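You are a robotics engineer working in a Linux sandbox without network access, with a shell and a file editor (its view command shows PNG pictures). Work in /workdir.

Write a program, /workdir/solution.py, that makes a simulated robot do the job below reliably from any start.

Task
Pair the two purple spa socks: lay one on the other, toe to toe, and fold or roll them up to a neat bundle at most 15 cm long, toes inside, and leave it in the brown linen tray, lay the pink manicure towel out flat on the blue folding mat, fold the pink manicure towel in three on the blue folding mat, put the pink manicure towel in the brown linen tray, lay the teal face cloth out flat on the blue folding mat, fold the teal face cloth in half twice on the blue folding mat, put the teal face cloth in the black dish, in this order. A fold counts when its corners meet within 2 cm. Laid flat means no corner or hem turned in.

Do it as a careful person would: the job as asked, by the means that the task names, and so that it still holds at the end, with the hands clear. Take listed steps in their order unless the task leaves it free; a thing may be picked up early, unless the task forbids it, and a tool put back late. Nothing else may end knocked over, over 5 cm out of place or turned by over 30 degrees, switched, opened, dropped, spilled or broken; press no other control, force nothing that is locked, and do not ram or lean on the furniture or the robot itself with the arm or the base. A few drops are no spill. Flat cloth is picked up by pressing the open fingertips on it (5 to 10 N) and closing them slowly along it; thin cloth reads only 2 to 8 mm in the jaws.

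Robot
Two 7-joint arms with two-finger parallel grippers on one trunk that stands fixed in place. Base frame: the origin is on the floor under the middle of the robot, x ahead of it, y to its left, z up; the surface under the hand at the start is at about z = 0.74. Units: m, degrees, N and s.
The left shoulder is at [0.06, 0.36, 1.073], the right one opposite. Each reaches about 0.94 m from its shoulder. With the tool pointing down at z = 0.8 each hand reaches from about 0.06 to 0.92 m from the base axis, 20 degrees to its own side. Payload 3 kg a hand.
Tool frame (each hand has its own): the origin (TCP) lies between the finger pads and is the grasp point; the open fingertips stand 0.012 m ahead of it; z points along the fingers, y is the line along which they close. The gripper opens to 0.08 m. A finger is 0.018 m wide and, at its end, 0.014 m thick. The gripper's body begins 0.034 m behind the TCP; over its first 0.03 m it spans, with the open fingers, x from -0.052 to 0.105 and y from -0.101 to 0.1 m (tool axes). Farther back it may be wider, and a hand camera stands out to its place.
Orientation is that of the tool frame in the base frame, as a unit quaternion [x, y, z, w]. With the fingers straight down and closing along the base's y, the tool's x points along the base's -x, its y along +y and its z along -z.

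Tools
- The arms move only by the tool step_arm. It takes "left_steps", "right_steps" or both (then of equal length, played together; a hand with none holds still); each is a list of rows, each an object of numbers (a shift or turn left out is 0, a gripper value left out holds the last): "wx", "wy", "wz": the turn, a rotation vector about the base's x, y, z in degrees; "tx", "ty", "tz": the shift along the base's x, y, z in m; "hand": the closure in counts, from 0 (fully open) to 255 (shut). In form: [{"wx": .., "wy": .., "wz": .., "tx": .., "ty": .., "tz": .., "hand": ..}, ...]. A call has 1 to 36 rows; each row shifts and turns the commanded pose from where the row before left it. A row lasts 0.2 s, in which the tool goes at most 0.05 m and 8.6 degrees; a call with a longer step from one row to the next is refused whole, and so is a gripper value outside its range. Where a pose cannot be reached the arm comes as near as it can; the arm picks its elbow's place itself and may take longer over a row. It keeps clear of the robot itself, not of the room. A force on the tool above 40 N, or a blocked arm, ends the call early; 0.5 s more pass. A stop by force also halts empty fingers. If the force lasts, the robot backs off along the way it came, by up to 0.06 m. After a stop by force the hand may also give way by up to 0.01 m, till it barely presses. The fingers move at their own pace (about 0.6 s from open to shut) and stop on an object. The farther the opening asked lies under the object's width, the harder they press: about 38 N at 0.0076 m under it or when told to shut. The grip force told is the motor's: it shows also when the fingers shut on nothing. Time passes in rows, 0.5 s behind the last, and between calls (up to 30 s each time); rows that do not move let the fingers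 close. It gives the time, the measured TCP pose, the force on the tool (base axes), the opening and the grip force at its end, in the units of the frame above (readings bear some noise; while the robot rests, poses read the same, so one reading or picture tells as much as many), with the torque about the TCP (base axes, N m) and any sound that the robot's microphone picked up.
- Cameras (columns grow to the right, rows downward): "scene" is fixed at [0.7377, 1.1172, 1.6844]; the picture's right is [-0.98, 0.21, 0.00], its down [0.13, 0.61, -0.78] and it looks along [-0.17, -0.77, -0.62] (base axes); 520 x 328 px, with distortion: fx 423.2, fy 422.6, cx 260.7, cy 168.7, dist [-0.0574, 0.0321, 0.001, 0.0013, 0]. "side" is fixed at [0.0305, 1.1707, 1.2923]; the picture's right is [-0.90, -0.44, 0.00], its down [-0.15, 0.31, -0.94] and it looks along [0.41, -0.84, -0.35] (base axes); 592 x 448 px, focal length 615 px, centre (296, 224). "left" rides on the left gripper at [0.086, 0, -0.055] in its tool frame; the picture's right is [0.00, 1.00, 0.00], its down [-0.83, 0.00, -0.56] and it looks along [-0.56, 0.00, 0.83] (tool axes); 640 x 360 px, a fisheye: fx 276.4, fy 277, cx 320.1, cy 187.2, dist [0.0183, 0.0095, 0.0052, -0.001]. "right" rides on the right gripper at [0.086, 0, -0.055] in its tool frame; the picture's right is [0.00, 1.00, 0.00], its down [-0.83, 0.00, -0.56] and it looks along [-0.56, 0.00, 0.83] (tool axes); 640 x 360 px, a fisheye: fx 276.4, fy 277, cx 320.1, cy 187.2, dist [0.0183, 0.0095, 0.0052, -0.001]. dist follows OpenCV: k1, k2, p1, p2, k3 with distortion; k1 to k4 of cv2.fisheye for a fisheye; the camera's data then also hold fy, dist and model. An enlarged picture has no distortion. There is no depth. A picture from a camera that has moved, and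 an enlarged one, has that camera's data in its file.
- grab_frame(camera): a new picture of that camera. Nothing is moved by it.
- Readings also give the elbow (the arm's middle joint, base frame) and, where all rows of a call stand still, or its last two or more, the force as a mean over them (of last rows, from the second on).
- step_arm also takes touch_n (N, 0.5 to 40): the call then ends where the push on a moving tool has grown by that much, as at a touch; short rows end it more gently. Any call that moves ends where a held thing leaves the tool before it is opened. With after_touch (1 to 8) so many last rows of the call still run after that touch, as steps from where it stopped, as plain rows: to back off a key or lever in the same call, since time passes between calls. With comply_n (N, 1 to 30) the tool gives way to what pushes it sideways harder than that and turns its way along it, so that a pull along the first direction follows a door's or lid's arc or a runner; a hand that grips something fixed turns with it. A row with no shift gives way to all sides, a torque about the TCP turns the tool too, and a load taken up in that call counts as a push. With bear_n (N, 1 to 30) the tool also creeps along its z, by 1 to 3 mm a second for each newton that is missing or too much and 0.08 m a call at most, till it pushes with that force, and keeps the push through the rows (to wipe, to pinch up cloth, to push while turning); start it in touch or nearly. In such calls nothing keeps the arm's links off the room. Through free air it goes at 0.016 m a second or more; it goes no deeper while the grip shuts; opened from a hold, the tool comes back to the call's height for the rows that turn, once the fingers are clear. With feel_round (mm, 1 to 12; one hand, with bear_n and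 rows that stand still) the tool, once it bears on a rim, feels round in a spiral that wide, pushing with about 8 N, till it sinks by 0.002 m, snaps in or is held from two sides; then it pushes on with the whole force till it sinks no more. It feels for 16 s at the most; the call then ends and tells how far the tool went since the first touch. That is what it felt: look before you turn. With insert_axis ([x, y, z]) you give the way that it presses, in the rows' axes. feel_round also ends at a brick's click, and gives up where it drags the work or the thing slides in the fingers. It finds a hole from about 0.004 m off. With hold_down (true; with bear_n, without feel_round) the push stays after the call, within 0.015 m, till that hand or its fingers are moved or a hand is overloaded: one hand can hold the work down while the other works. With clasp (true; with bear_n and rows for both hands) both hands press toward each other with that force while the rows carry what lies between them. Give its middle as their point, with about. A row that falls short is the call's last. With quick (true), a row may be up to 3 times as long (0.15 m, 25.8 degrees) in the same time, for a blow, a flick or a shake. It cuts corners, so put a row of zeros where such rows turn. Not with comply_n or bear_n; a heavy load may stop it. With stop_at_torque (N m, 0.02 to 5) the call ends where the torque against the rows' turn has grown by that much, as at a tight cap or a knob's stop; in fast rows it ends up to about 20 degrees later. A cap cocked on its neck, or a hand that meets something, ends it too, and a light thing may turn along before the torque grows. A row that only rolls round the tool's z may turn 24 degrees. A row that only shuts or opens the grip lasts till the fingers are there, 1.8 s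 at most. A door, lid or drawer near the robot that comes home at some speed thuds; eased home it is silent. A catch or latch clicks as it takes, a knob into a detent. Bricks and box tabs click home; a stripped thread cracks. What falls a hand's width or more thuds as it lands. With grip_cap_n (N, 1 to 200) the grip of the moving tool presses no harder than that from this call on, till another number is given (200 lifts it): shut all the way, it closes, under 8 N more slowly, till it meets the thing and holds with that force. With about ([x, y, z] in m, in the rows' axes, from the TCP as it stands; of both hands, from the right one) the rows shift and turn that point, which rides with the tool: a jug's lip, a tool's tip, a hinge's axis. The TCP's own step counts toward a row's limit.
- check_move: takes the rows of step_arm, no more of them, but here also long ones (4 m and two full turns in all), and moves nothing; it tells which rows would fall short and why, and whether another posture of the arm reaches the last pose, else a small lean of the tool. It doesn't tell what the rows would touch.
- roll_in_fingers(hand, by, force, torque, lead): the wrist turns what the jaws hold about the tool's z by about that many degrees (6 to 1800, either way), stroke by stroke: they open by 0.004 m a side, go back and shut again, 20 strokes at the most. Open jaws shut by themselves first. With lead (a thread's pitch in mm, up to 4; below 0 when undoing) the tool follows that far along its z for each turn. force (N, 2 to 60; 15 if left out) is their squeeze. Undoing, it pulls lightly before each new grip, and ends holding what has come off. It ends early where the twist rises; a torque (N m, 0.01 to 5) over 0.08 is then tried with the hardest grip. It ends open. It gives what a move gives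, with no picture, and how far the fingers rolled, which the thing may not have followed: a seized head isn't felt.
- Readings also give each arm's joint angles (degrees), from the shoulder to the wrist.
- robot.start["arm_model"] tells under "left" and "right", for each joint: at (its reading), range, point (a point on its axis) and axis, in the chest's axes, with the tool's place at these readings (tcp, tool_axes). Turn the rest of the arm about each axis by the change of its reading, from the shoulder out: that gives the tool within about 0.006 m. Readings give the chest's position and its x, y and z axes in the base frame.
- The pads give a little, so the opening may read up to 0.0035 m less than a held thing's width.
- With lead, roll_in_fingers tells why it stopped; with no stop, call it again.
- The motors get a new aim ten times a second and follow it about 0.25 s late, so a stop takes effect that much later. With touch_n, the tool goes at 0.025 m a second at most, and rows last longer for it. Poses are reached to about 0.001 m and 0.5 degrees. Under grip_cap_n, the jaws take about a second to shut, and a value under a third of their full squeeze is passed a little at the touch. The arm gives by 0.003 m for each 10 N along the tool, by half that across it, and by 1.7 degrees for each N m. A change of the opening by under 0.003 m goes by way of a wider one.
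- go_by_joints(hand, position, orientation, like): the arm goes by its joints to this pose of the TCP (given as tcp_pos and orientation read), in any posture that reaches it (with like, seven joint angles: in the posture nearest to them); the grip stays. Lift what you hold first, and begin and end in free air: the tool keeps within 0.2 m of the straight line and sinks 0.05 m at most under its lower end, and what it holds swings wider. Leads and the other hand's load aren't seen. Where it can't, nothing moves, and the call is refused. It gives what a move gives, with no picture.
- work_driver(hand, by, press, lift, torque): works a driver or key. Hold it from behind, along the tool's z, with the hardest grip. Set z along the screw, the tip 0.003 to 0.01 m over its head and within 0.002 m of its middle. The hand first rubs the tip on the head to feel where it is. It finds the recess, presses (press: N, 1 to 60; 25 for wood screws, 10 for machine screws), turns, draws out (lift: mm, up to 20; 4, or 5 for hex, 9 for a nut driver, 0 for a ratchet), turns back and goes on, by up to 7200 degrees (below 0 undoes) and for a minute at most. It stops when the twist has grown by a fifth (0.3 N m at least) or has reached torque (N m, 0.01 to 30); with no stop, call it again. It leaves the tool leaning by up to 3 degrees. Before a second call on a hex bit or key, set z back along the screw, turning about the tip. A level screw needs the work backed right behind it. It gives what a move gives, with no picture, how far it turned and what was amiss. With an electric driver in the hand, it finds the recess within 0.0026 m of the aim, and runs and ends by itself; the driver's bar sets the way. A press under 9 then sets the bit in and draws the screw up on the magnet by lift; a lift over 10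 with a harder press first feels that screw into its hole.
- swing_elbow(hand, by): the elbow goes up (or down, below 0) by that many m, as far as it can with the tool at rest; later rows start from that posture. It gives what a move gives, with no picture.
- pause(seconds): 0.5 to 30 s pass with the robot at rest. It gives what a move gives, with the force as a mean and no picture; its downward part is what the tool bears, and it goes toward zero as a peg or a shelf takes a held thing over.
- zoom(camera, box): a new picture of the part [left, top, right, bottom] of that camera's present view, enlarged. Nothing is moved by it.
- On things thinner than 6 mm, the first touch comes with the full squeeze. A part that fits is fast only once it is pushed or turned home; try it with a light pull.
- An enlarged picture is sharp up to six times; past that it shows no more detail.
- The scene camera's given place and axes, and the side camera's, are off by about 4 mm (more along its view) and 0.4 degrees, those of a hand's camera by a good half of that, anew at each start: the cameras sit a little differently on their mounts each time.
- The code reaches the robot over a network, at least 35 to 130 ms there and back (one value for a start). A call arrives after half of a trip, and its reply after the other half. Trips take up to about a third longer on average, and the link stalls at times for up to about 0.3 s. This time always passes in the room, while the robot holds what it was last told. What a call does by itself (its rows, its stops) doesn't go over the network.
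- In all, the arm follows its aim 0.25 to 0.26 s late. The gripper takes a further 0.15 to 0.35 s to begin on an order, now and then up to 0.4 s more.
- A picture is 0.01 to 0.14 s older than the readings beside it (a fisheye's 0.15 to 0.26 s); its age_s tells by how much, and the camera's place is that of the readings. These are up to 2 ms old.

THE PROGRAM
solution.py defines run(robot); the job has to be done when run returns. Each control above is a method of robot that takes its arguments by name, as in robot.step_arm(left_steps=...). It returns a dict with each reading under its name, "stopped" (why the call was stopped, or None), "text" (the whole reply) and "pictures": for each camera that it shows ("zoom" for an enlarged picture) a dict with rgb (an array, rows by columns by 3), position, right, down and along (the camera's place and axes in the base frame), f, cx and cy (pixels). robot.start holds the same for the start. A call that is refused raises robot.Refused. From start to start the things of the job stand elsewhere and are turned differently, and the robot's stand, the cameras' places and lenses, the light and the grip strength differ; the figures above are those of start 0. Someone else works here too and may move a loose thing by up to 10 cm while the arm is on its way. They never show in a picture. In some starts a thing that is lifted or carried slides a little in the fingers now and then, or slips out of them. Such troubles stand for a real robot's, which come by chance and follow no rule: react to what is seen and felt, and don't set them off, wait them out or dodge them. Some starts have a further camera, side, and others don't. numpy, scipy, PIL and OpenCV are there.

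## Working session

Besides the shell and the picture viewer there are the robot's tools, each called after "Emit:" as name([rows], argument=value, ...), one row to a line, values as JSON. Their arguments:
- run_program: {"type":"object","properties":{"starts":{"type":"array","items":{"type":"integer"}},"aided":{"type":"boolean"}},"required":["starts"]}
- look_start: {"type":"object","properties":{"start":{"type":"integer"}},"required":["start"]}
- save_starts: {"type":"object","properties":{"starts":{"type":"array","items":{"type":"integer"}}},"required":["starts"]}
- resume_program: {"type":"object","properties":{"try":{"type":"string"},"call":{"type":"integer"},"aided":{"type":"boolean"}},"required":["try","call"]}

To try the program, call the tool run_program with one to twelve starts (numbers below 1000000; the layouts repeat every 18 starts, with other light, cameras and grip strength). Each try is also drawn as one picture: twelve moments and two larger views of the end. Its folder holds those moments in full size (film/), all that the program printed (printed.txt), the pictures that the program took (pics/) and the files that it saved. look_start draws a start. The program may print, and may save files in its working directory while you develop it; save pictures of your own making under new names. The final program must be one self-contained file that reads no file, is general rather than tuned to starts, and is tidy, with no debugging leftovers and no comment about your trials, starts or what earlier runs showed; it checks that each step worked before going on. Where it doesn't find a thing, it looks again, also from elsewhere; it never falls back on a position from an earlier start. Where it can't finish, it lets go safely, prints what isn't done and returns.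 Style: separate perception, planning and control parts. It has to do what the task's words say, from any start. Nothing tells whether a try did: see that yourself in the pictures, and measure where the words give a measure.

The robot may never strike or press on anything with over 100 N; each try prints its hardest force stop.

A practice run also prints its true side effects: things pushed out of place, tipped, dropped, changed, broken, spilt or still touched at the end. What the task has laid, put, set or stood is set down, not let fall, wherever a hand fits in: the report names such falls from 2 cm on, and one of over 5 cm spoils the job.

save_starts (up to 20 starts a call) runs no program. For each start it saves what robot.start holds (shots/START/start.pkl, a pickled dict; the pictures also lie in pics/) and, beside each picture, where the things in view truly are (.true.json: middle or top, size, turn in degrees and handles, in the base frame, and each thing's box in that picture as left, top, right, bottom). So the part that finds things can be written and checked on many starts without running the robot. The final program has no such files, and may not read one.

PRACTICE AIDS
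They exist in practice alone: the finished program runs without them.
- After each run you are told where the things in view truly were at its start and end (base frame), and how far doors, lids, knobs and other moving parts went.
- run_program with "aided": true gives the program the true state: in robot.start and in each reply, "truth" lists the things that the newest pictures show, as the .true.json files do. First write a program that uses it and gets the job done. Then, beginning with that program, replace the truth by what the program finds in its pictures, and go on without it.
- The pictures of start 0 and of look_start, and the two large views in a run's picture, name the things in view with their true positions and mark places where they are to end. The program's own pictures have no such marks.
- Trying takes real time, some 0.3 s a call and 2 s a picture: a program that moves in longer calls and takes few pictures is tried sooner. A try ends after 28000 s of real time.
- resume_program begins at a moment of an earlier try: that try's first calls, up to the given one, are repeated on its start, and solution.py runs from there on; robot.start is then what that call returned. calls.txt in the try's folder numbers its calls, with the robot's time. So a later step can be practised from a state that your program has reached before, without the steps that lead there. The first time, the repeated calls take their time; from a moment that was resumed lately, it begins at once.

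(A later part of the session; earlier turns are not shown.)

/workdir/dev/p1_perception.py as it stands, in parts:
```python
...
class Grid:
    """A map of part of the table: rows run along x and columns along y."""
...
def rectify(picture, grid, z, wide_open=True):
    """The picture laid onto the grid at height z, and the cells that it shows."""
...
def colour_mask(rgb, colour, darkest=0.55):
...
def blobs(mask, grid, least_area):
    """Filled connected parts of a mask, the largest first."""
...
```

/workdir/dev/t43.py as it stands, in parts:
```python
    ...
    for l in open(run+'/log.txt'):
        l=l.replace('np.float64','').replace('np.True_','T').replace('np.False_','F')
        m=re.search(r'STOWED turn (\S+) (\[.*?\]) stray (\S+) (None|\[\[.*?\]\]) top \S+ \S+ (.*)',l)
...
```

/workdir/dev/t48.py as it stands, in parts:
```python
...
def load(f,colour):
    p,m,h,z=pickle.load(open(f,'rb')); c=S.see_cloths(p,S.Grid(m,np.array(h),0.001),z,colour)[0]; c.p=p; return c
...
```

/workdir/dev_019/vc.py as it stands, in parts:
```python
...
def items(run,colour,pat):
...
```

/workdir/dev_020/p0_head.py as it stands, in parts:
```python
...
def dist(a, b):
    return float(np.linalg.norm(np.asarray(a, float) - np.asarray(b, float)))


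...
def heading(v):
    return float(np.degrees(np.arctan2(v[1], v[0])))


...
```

View /workdir/v/a.png

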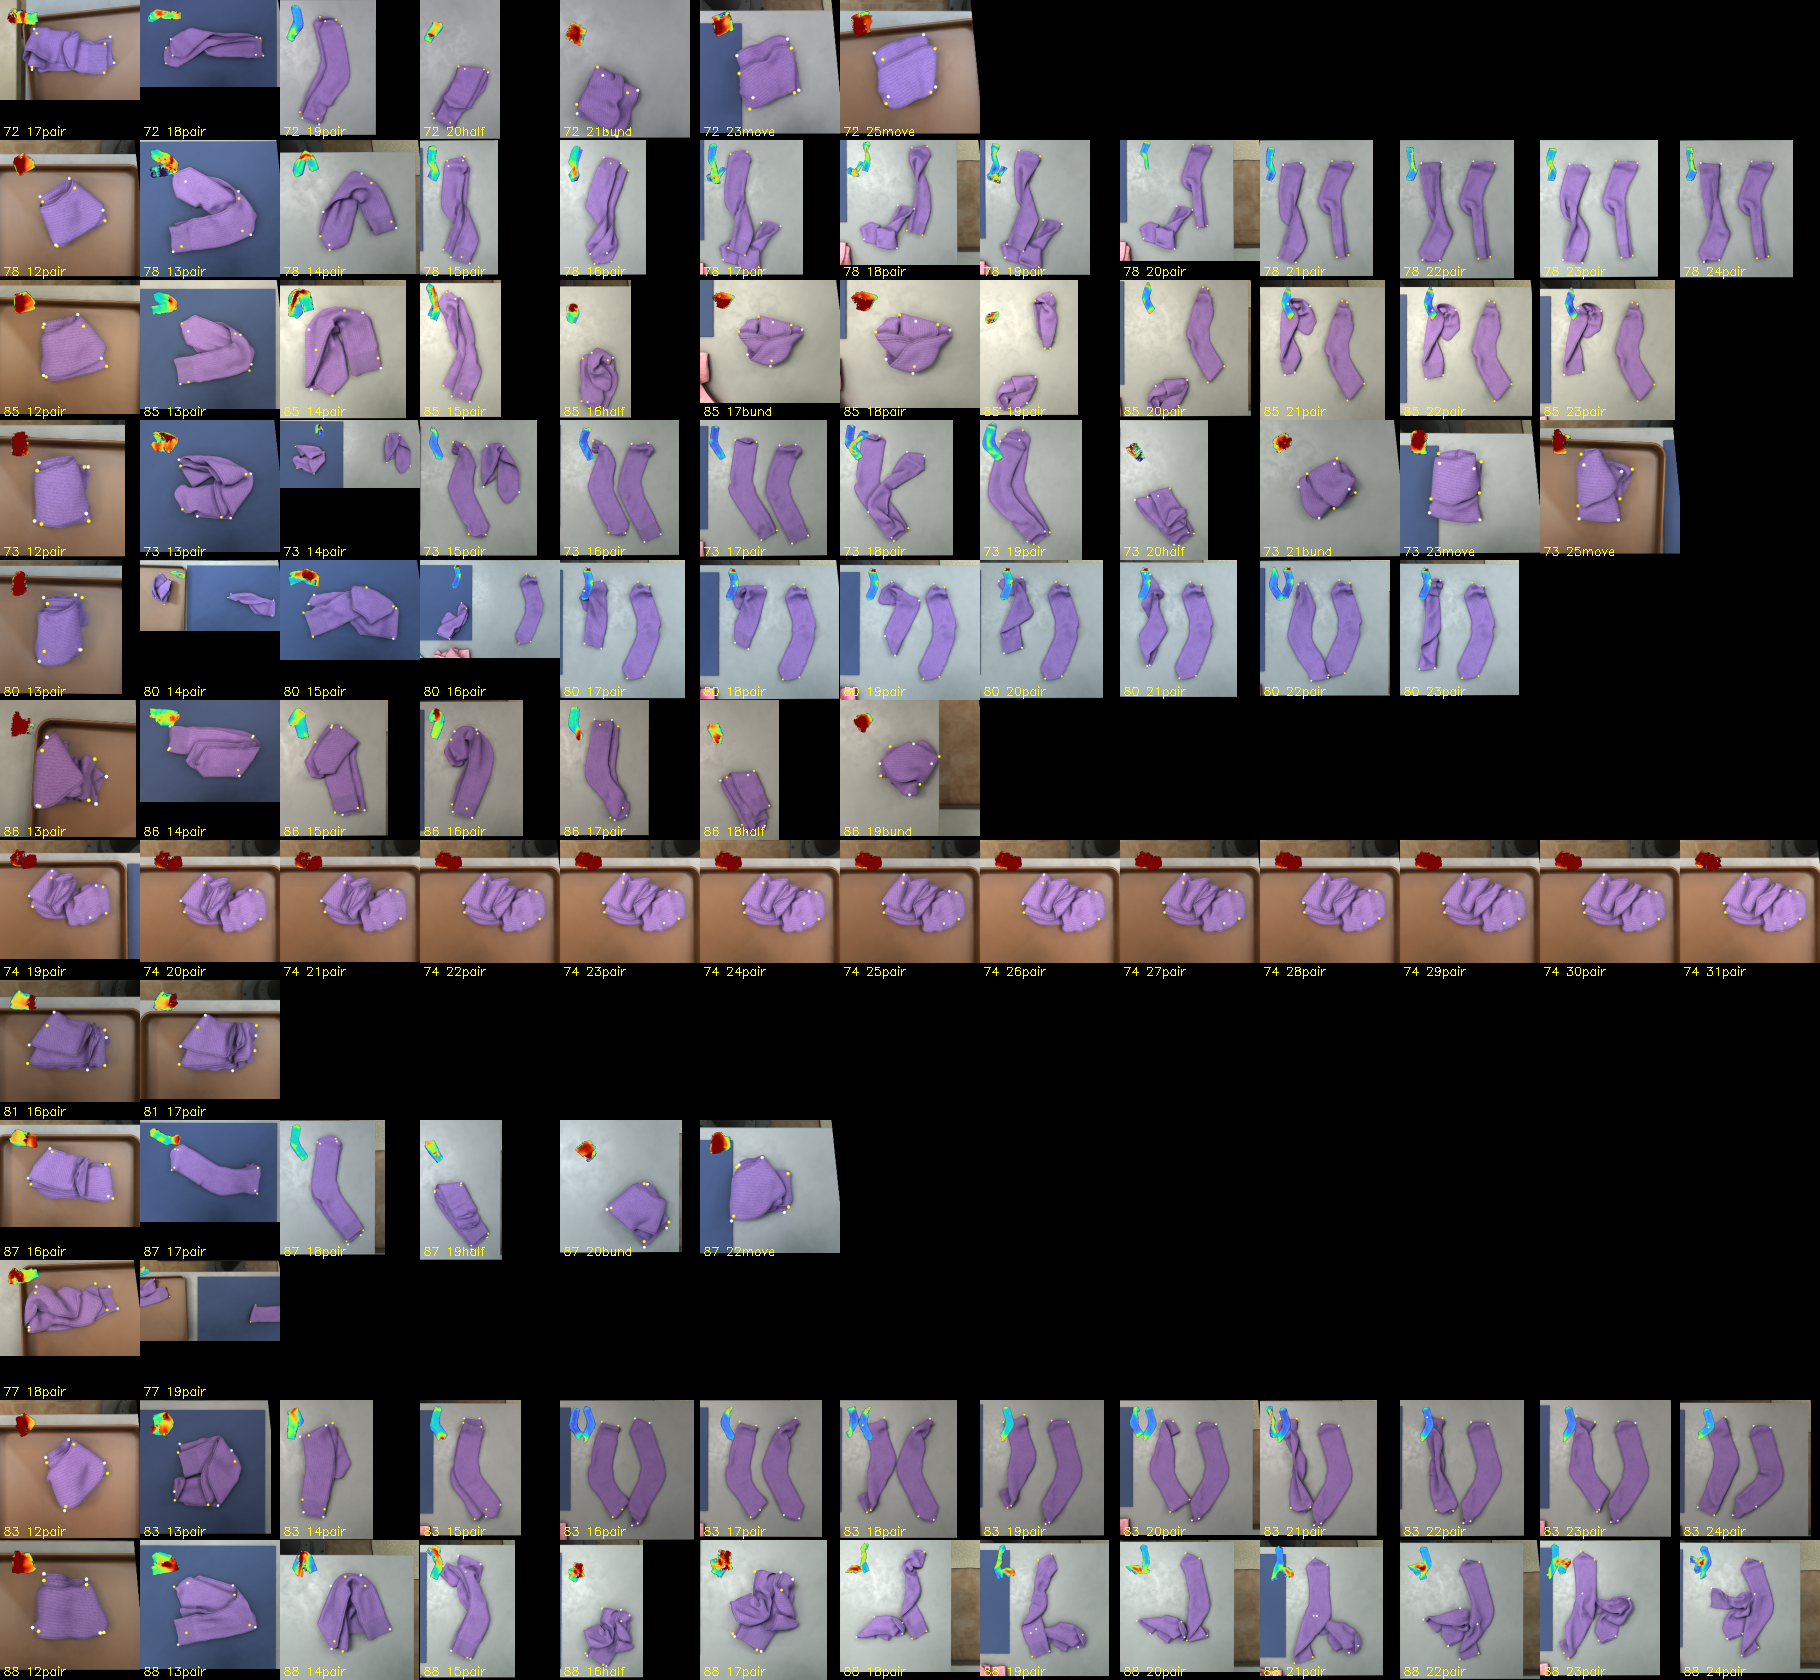

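```bash
cd /workdir/runs; grep -H "stopped:" 01[2-9]_*/log.txt 02*_*/log.txt | sed -E 's/\/log.txt:/ /; s/\|[0-9]+s//; s/stopped: stopped in row [0-9]+//' | cut -c1-120 | grep -v "force on the tool" | head -50; echo; grep -H "stopped:" 019_*/log.txt 02*_*/log.txt | grep "force on" | cut -c1-90; sed -n '/RECOVERY/,$p' 021_start81/log.txt | cut -c1-200 | head -30
```

```text
014_start13 [61]  (right hand): the arm was blocked (forearm on the other arm); the commanded pose is now the measured o
014_start13 [325]  (left hand): the arm was blocked (arm near the other arm); the commanded pose is now the measured one
014_start7 [128]  (right hand): the arm was blocked (forearm on the other arm); the commanded pose is now the measured o
014_start7 [222]  (right hand): the arm was blocked (forearm on the other arm); the commanded pose is now the measured o
014_start7 [223]  (right hand): the arm was blocked (forearm on the other arm); the commanded pose is now the measured o
014_start7 [224]  (right hand): the arm was blocked (forearm on the other arm); the commanded pose is now the measured o
014_start7 [241]  (left hand): the arm was blocked (arm near the other arm); the commanded pose is now the measured one
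014_start7 [448]  (left hand): the arm was blocked (arm near the other arm); the commanded pose is now the measured one
015_start0 [570]  (left hand): the held thing left the tool; the commanded pose is now the measured one
015_start10 [255]  (right hand): the arm was blocked; the commanded pose is now the measured one
015_start3 [124]  (right hand): the arm was blocked (forearm on the other arm); the commanded pose is now the measured o
015_start3 [125]  (right hand): the arm was blocked (forearm on the other arm); the commanded pose is now the measured o
015_start3 [127]  (right hand): the arm was blocked (forearm on the other arm); the commanded pose is now the measured o
015_start5 [22]  (left hand): the held thing left the tool; the commanded pose is now the measured one
017_start33 [381]  (right hand): the arm was blocked; the commanded pose is now the measured one
017_start34 [519]  (left hand): the arm was blocked (arm near the other arm); the commanded pose is now the measured one
017_start41 [1112]  (left hand): the arm was blocked (forearm on the other arm); the commanded pose is now the measured 
017_start41 [1114]  (left hand): the arm was blocked (arm near the other arm); the commanded pose is now the measured on
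017_start41 [1115]  (left hand): the arm was blocked (arm near the other arm); the commanded pose is now the measured on
017_start41 [1116]  (left hand): the arm was blocked (arm near the other arm); the commanded pose is now the measured on
018_start55 [289]  (right hand): the arm was blocked (forearm on the other arm); the commanded pose is now the measured 
018_start55 [290]  (left hand): the arm was blocked (arm near the other arm); the commanded pose is now the measured one
018_start55 [311]  (left hand): the arm was blocked (hand on something outside); the commanded pose is now the measured 
018_start55 [938]  (right hand): the arm was blocked (forearm on the other arm); the commanded pose is now the measured 
018_start55 [959]  (right hand): the arm was blocked (forearm on the other arm); the commanded pose is now the measured 
018_start56 [58]  (left hand): the held thing left the tool; the commanded pose is now the measured one
018_start56 [272]  (right hand): the held thing left the tool; the commanded pose is now the measured one
018_start56 [847]  (right hand): the held thing left the tool; the commanded pose is now the measured one
018_start58 [337]  (right hand): the held thing left the tool; the commanded pose is now the measured one
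018_start59 [347]  (right hand): the arm was blocked; the commanded pose is now the measured one
018_start59 [1065]  (right hand): the arm was blocked; the commanded pose is now the measured one
018_start59 [1068]  (left hand): the arm was blocked (arm near the other arm); the commanded pose is now the measured on
018_start59 [1088]  (left hand): the arm was blocked (arm near the other arm); the commanded pose is now the measured on
018_start59 [1091]  (left hand): the arm was blocked (arm near the other arm); the commanded pose is now the measured on
018_start61 [871]  (right hand): the held thing left the tool; the commanded pose is now the measured one
018_start63 [625]  (right hand): the held thing left the tool; the commanded pose is now the measured one
018_start63 [1081]  (right hand): the held thing left the tool; the commanded pose is now the measured one
018_start64 [309]  (left hand): the held thing left the tool; the commanded pose is now the measured one
018_start64 [1178]  (right hand): the arm was blocked (forearm on the other arm); the commanded pose is now the measured
018_start64 [1291]  (left hand): the arm was blocked (forearm on the other arm); the commanded pose is now the measured 
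018_start64 [1339]  (right hand): the arm was blocked; the commanded pose is now the measured one
018_start67 [24]  (right hand): the held thing left the tool; the commanded pose is now the measured one
018_start67 [252]  (left hand): the arm was blocked (arm near the other arm); the commanded pose is now the measured one
018_start67 [1141]  (right hand): the held thing left the tool; the commanded pose is now the measured one
018_start69 [81]  (left hand): the arm was blocked (arm near the other arm); the commanded pose is now the measured one
018_start69 [82]  (left hand): the arm was blocked (arm near the other arm); the commanded pose is now the measured one
018_start69 [83]  (left hand): the arm was blocked (arm near the other arm); the commanded pose is now the measured one
018_start69 [83]  (left hand): the arm was blocked (arm near the other arm); the commanded pose is now the measured one
018_start70 [362]  (right hand): the arm was blocked; the commanded pose is now the measured one
019_start72 [839]  (left hand): the held thing left the tool; the commanded pose is now the measured one

019_start77/log.txt:[318|2257s] stopped: stopped in row 6 (left hand): the force on the to
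019_start78/log.txt:[148|1434s] stopped: stopped in row 4 (right hand): the force on the t
019_start78/log.txt:[178|1776s] stopped: stopped in row 3 (right hand): the force on the t
019_start78/log.txt:[208|2008s] stopped: stopped in row 10 (right hand): the force on the 
019_start78/log.txt:[210|2066s] stopped: stopped in row 4 (right hand): the force on the t
019_start78/log.txt:[242|2379s] stopped: stopped in row 3 (right hand): the force on the t
019_start78/log.txt:[270|2637s] stopped: stopped in row 10 (right hand): the force on the 
019_start78/log.txt:[273|2697s] stopped: stopped in row 4 (right hand): the force on the t
019_start78/log.txt:[403|3341s] stopped: stopped in row 5 (left hand): the force on the to
019_start78/log.txt:[492|3610s] stopped: stopped in row 6 (left hand): the force on the to
019_start78/log.txt:[523|3739s] stopped: stopped in row 6 (left hand): the force on the to
019_start78/log.txt:[552|3844s] stopped: stopped in row 6 (left hand): the force on the to
019_start78/log.txt:[580|3922s] stopped: stopped in row 6 (left hand): the force on the to
019_start78/log.txt:[674|4181s] stopped: stopped in row 6 (left hand): the force on the to
019_start78/log.txt:[705|4278s] stopped: stopped in row 5 (left hand): the force on the to
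019_start78/log.txt:[733|4369s] stopped: stopped in row 6 (left hand): the force on the to
019_start78/log.txt:[765|4458s] stopped: stopped in row 4 (left hand): the force on the to
019_start86/log.txt:[1547|5534s] stopped: stopped in row 3 (left hand): the force on the t
019_start87/log.txt:[736|3419s] stopped: stopped in row 6 (right hand): the force on the t
020_start68/log.txt:[563|2698s] stopped: stopped in row 5 (left hand): the force on the to
020_start72/log.txt:[460|2961s] stopped: stopped in row 3 (left hand): the force on the to
020_start73/log.txt:[671|3485s] stopped: stopped in row 6 (left hand): the force on the to
020_start73/log.txt:[821|3924s] stopped: stopped in row 6 (left hand): the force on the to
020_start75/log.txt:[500|1432s] stopped: stopped in row 3 (right hand): the force on the t
020_start85/log.txt:[249|2264s] stopped: stopped in row 2 (left hand): the force on the to
020_start87/log.txt:[393|2110s] stopped: stopped in row 6 (left hand): the force on the to
021_start73/log.txt:[174|1696s] stopped: stopped in row 7 (right hand): the force on the t
021_start73/log.txt:[464|3402s] stopped: stopped in row 8 (left hand): the force on the to
021_start73/log.txt:[523|4008s] stopped: stopped in row 10 (right hand): the force on the 
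021_start77/log.txt:[46|183s] stopped: stopped in row 6 (left hand): the force on the tool
021_start81/log.txt:[292|3011s] stopped: stopped in row 3 (right hand): the force on the t
021_start81/log.txt:[313|3937s] stopped: stopped in row 5 (right hand): the force on the t
021_start81/log.txt:[316|4106s] stopped: stopped in row 2 (right hand): the force on the t
021_start81/log.txt:[321|4243s] stopped: stopped in row 2 (right hand): the force on the t
[272|2766s] RECOVERY
[279|2786s] pic 16 purple_pairing
[279|2786s] dump 25
[279|2786s] TRUE purple [[[0.296, -0.478, 0.751], [0.369, -0.516, 0.751], [0.37, -0.37, 0.767], [0.306, -0.371, 0.771]], [[0.333, -0.514, 0.75], [0.382, -0.4, 0.752], [0.319, -0.363, 0.751], [0.27, -0
[279|2786s] socks [(0.0139, 0.7656)] 0
[279|2786s] loose None
[279|2786s] trail out right [ 0.3327 -0.4202] 2.5 19 [0.429  0.1185]
[291|2954s] pinch {'right': (0.7866, 0.0084, 19.1, 0.6)}
[292|3011s] stopped: stopped in row 3 (right hand): the force on the tool passed its limit at 40 N (the readings are from after the stop); the commande
[302|3414s] pic 17 purple_pairing
[302|3414s] dump 27
[302|3414s] TRUE purple [[[0.294, -0.479, 0.755], [0.368, -0.516, 0.751], [0.34, -0.366, 0.754], [0.291, -0.365, 0.761]], [[0.332, -0.514, 0.747], [0.38, -0.41, 0.753], [0.31, -0.363, 0.752], [0.27, -
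[302|3414s] socks [(0.014, 0.7658)] 0
[302|3414s] loose None
[302|3414s] trail out right [ 0.3273 -0.4299] 2.5 19 [0.429  0.1185]
[313|3937s] stopped: stopped in row 5 (right hand): the force on the tool passed its limit at 40 N (the readings are from after the stop); the commande
[315|4047s] pinch {'right': (0.7859, 0.007, 27.2, -0.8)}
[316|4106s] stopped: stopped in row 2 (right hand): the force on the tool passed its limit at 40 N (the readings are from after the stop); the commande
[321|4243s] stopped: stopped in row 2 (right hand): the force on the tool passed its limit at 40 N (the readings are from after the stop); the commande
[324|4286s] Traceback (most recent call last):
  File "solution.py", line 2192, in run
    note('RECOVERY'); eyes.locate(SOCKS); socks.perform(); note('SOCKS done again')
                                          ~~~~~~~~~~~~~^^
  File "solution.py", line 1785, in perform
    pair = self.pair_up()
  File "solution.py", line 1800, in pair_up
    self.watch()
    ~~~~~~~~~~^^
  File "solution.py", line 2164, in _watch
    if time.time()-_D['t0']>V.get('wall',4000): raise Unfinished('time cap')
```

View /workdir/runs/021_start81/film.png

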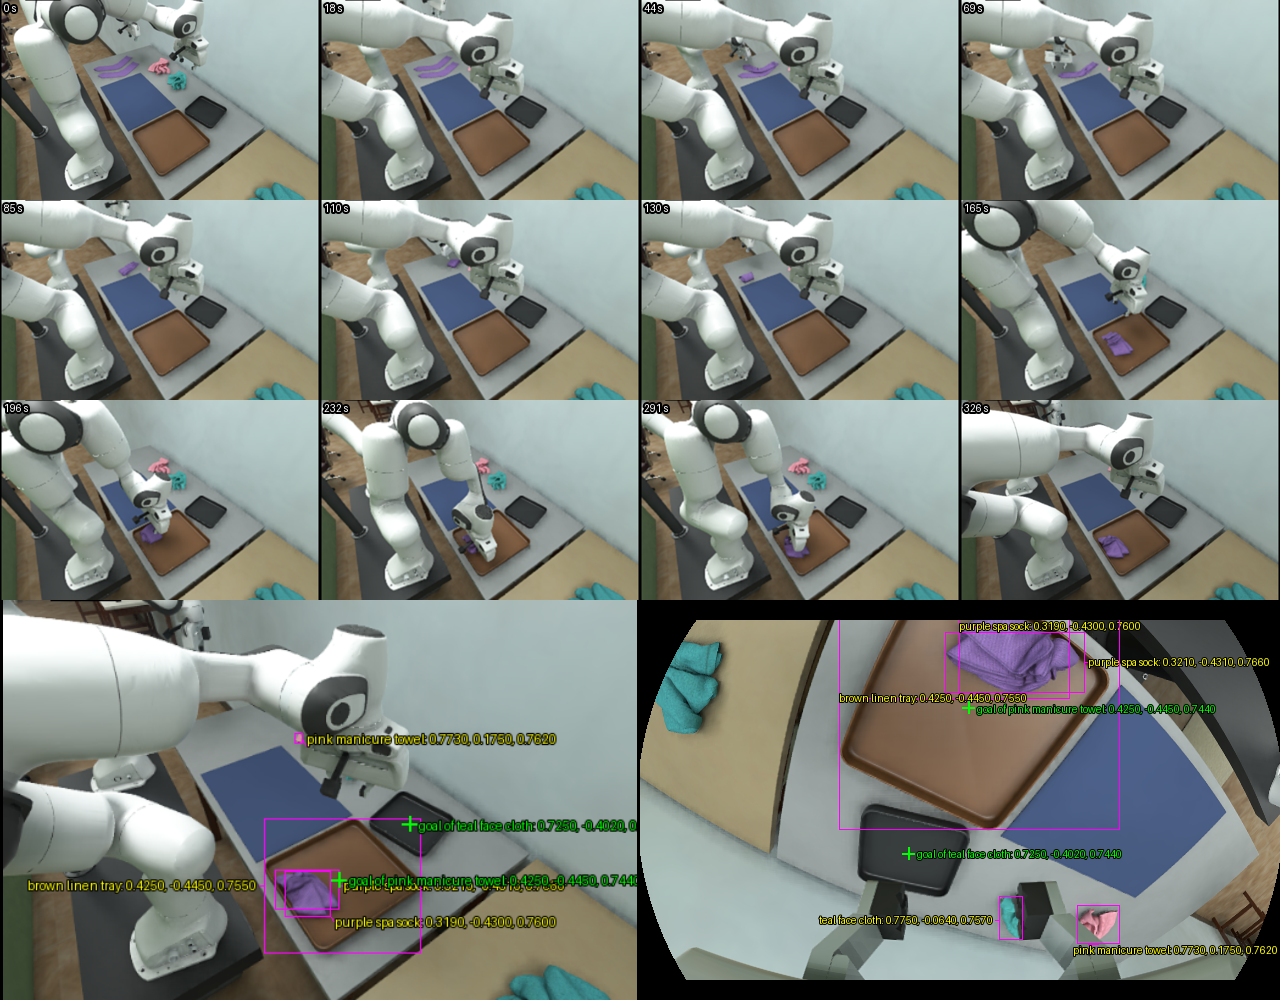

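```bash
cd /workdir/dev; cat > t51.py <<'EOF'
import sys,glob,pickle,re,numpy as np
sys.argv=['x']; sys.path.insert(0,'/workdir/dev'); from vc import *
def tap(k):
    out=[]; P=k.shape.points
    for a in (k.foot,k.leg):
        run=(P-k.heel)@a; last,before=(np.count_nonzero(np.abs(run-run.max()+d)<0.008) for d in (0.012,0.06)); out.append(round(last/max(before,1),2))
    return out,[round(S.dist(k.heel,e),3) for e in (k.toe,k.cuff)],round(k.shape.area,3)
for s in (72,78,85,73,80,86,87,83,88):
    run='/workdir/runs/021_start%d'%s
    for f,lab in items(run,'purple','pairing'):
        p,m,h,z=pickle.load(open(f,'rb')); g=S.Grid(m,np.array(h),0.001); rgb,seen=S.rectify(p[0],g,z)
        K=[k for k in map(S.fit_sock,S.blobs(S.colour_mask(rgb,'purple')&seen,g,0.002)) if k]
        if K: print(s,lab[:-7],[(round(S.heading(k.foot)),*tap(k)) for k in K])
EOF
python3 t51.py | sed 's/np.float64//g'; cat t48.py | head -50
```

```text
72 1 [(157, [(0.41), (0.94)], [0.195, 0.195], 0.029), (154, [(0.41), (0.93)], [0.194, 0.196], 0.029)]
72 2 [(155, [(0.29), (0.89)], [0.224, 0.137], 0.04)]
72 3 [(155, [(0.39), (0.89)], [0.193, 0.197], 0.03)]
72 18 [(-66, [(0.55), (0.72)], [0.093, 0.239], 0.027)]
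72 19 [(-169, [(0.58), (0.82)], [0.184, 0.188], 0.032)]
78 1 [(157, [(0.4), (0.93)], [0.194, 0.195], 0.029), (154, [(0.4), (0.93)], [0.194, 0.195], 0.028)]
78 3 [(154, [(0.37), (0.91)], [0.189, 0.199], 0.031)]
78 20 [(160, [(0.69), (0.9)], [0.102, 0.224], 0.019)]
78 21 [(161, [(0.68), (0.9)], [0.101, 0.224], 0.018)]
78 22 [(-17, [(0.68), (1.04)], [0.093, 0.236], 0.02), (161, [(0.68), (0.9)], [0.1, 0.225], 0.018)]
78 23 [(161, [(0.68), (0.9)], [0.1, 0.225], 0.018)]
78 24 [(161, [(0.68), (0.91)], [0.1, 0.225], 0.018)]
85 1 [(156, [(0.4), (0.93)], [0.194, 0.195], 0.028), (154, [(0.4), (0.92)], [0.194, 0.194], 0.028)]
85 3 [(152, [(0.38), (0.93)], [0.196, 0.196], 0.031)]
85 15 [(-161, [(0.45), (0.55)], [0.193, 0.165], 0.027)]
85 20 [(170, [(0.45), (0.56)], [0.169, 0.143], 0.019)]
85 21 [(170, [(0.44), (0.56)], [0.169, 0.144], 0.02)]
85 22 [(169, [(0.44), (0.55)], [0.169, 0.144], 0.02)]
85 23 [(169, [(0.44), (0.54)], [0.169, 0.145], 0.02)]
73 1 [(156, [(0.41), (0.93)], [0.194, 0.195], 0.028), (153, [(0.41), (0.93)], [0.193, 0.195], 0.028)]
73 2 [(149, [(0.41), (0.9)], [0.2, 0.163], 0.038)]
73 3 [(155, [(0.41), (0.93)], [0.192, 0.198], 0.031)]
73 15 [(26, [(0.62), (0.66)], [0.166, 0.159], 0.022)]
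73 16 [(163, [(0.7), (0.88)], [0.154, 0.187], 0.024), (26, [(0.62), (0.65)], [0.166, 0.159], 0.022)]
73 17 [(174, [(0.86), (0.88)], [0.173, 0.176], 0.025), (163, [(0.72), (0.88)], [0.155, 0.186], 0.024)]
73 19 [(167, [(0.54), (0.77)], [0.195, 0.185], 0.034)]
80 1 [(156, [(0.41), (0.93)], [0.195, 0.196], 0.029), (153, [(0.41), (0.93)], [0.194, 0.195], 0.029)]
80 2 [(148, [(0.25), (0.93)], [0.221, 0.158], 0.04)]
80 3 [(158, [(0.4), (0.9)], [0.194, 0.189], 0.029)]
80 16 [(-163, [(0.4), (0.52)], [0.153, 0.176], 0.023)]
80 17 [(-164, [(0.43), (0.5)], [0.154, 0.175], 0.023)]
80 18 [(-163, [(0.43), (0.51)], [0.154, 0.175], 0.023)]
80 19 [(-163, [(0.42), (0.51)], [0.154, 0.175], 0.023)]
80 20 [(-163, [(0.43), (0.5)], [0.154, 0.175], 0.023)]
80 21 [(-163, [(0.44), (0.51)], [0.154, 0.175], 0.023)]
80 23 [(-163, [(0.44), (0.5)], [0.154, 0.175], 0.023)]
86 1 [(157, [(0.4), (0.93)], [0.195, 0.196], 0.029), (154, [(0.4), (0.93)], [0.194, 0.195], 0.028)]
86 2 [(150, [(0.39), (0.92)], [0.217, 0.148], 0.04)]
86 3 [(155, [(0.36), (0.93)], [0.191, 0.197], 0.03)]
86 17 [(172, [(0.61), (0.79)], [0.182, 0.159], 0.028)]
87 1 [(157, [(0.4), (0.94)], [0.195, 0.196], 0.029), (154, [(0.41), (0.93)], [0.195, 0.195], 0.029)]
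87 2 [(154, [(0.32), (0.89)], [0.214, 0.149], 0.039)]
87 3 [(156, [(0.47), (0.92)], [0.194, 0.195], 0.029)]
87 18 [(170, [(0.66), (0.83)], [0.181, 0.191], 0.029)]
83 1 [(157, [(0.4), (0.94)], [0.195, 0.195], 0.029), (154, [(0.41), (0.93)], [0.194, 0.195], 0.028)]
83 3 [(157, [(0.38), (0.91)], [0.191, 0.194], 0.03)]
83 15 [(37, [(0.44), (0.74)], [0.168, 0.189], 0.03)]
83 17 [(28, [(0.46), (0.56)], [0.179, 0.179], 0.023), (36, [(0.78), (0.87)], [0.135, 0.181], 0.023)]
83 19 [(-30, [(0.3), (0.71)], [0.189, 0.176], 0.025), (-18, [(0.63), (1.09)], [0.182, 0.122], 0.02)]
83 22 [(-31, [(0.35), (0.7)], [0.185, 0.177], 0.025)]
83 23 [(-31, [(0.35), (0.7)], [0.185, 0.177], 0.025), (37, [(0.41), (0.82)], [0.133, 0.181], 0.021)]
83 24 [(-48, [(0.35), (0.7)], [0.182, 0.178], 0.024), (-161, [(0.63), (0.96)], [0.135, 0.186], 0.022)]
88 1 [(156, [(0.4), (0.93)], [0.194, 0.196], 0.029), (153, [(0.41), (0.93)], [0.194, 0.196], 0.029)]
88 2 [(149, [(0.36), (0.92)], [0.212, 0.156], 0.038)]
88 3 [(155, [(0.45), (0.93)], [0.192, 0.195], 0.03)]
88 15 [(-155, [(0.43), (0.91)], [0.177, 0.145], 0.026)]
# which layer shows where near the far edge after fold 2: correlation of narrow strips
import sys,glob,pickle,re,numpy as np,cv2
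sys.path.insert(0,'/workdir'); import solution as S
from solution import *
from vc import items,crisp
S.note=lambda *a:None
def load(f,colour):
    p,m,h,z=pickle.load(open(f,'rb')); c=S.see_cloths(p,S.Grid(m,np.array(h),0.001),z,colour)[0]; c.p=p; return c
ROT={'A':90,'a':90,'B':90,'C':0,'D':180}; ims=[]
def view(c,origin,eu,ev,z,U,Vv,cell=0.0005):
    uu,vv=np.meshgrid(np.arange(*U,cell),np.arange(*Vv,cell)); P=origin+uu[...,None]*eu+vv[...,None]*ev
    u,v=project(c.p[0],np.dstack([P,np.full(uu.shape,z)])); return cv2.remap(c.p[0]['rgb'],u.astype(np.float32),v.astype(np.float32),cv2.INTER_LINEAR)
def hp(im):
    g=np.log(im.astype(np.float32).sum(2)+30); g=cv2.GaussianBlur(g,(0,0),1.0); return g-cv2.GaussianBlur(g,(1,0),sigmaX=0.01,sigmaY=8)
for run in sorted(sum((glob.glob('/workdir/runs/'+g) for g in sys.argv[1].split(',')),[])):
    it={int(re.match(r'\d+',l).group()):(f,l) for f,l in items(run,'teal','.')}; s=run.split('start')[1]; hist=[]; a=0; flat=None
    for l in open(run+'/log.txt'):
        m=re.search(r'CYCLE \d+ (\w)',l)
        if m: a=ROT[m.group(1)]
        m=re.search(r'pic (\d+) teal',l)
        if m: hist.append(it[int(m.group(1))])
        if 'off place' in l and hist: flat=hist[-1][0]
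        m=re.search(r'FLAP (\d) \[\[',l)
        if m and m.group(1)=='1' and hist and hist[-1][1].endswith('fold') and re.search('fold|nudged',hist[-2][1]) and len(ims)<int(sys.argv[2]):
            w=turned(Y,a); F,B,A=(load(f,'teal') for f in (flat,hist[-2][0],hist[-1][0]))
            C=B.outline.facing(w); ends=Weave(F).flap_ends(A,w,0.5,C[[3,2]])
            if ends is None: continue
            v=unit(C[2]-C[3]); u=perp(v)*np.sign(perp(v)@-w); zA=A.level(30)
            imA=view(A,C[3],u,v,zA,(-0.04,0.035),(-0.015,0.14)); gA=hp(imA)
            # sources: strips running in from an edge (u<0 inside)
            Fc=F.outline.facing(w); v4=unit(Fc[1]-Fc[0]); u4=perp(v4)*np.sign(perp(v4)@w); v3=unit(C[1]-C[0]); u3=perp(v3)*np.sign(perp(v3)@w)
            src={'2':view(B,C[3],u,v,0.753,(-0.04,0.01),(-0.03,0.15)),'3':view(B,C[0],u3,v3,0.753,(-0.05,0.005),(-0.03,0.15)),'4':view(F,Fc[0],u4,v4,0.746,(-0.05,0.005),(-0.03,0.15))}
            bars=np.zeros((60,imA.shape[1],3),np.uint8); txt=[]
            for k,(name,im) in enumerate(src.items()):
                g=hp(im); row=[]
                for x in range(4,imA.shape[1]-4,2):
                    t=gA[50:170,x-4:x+4]; r=cv2.matchTemplate(g[40:240],t,cv2.TM_CCOEFF_NORMED); _,sc,_,loc=cv2.minMaxLoc(r)
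                    bars[20*k:20*k+18,x-1:x+1]=int(np.clip((sc-0.5)/0.35,0,1)*255)
            out=np.vstack([crisp(imA),bars]); e=(ends[0]-C[3])@np.c_[u,v]
            cv2.circle(out,(int((e[0]+.04)/.0005),int((e[1]+.015)/.0005)),3,(255,0,0),-1); cv2.line(out,(80,0),(80,20),(255,255,0),1); cv2.putText(out,'%s r%d'%(s,a),(3,305),0,0.45,(255,255,0),1)
            ims.append(out)
C=8; ims+=[ims[0]*0]*(-len(ims)%C); a=np.vstack([np.hstack(ims[i:i+C]) for i in range(0,len(ims),C)])[...,::-1]; cv2.imwrite('/workdir/v/a.png',cv2.resize(a,None,fx=1.5,fy=1.5))
```

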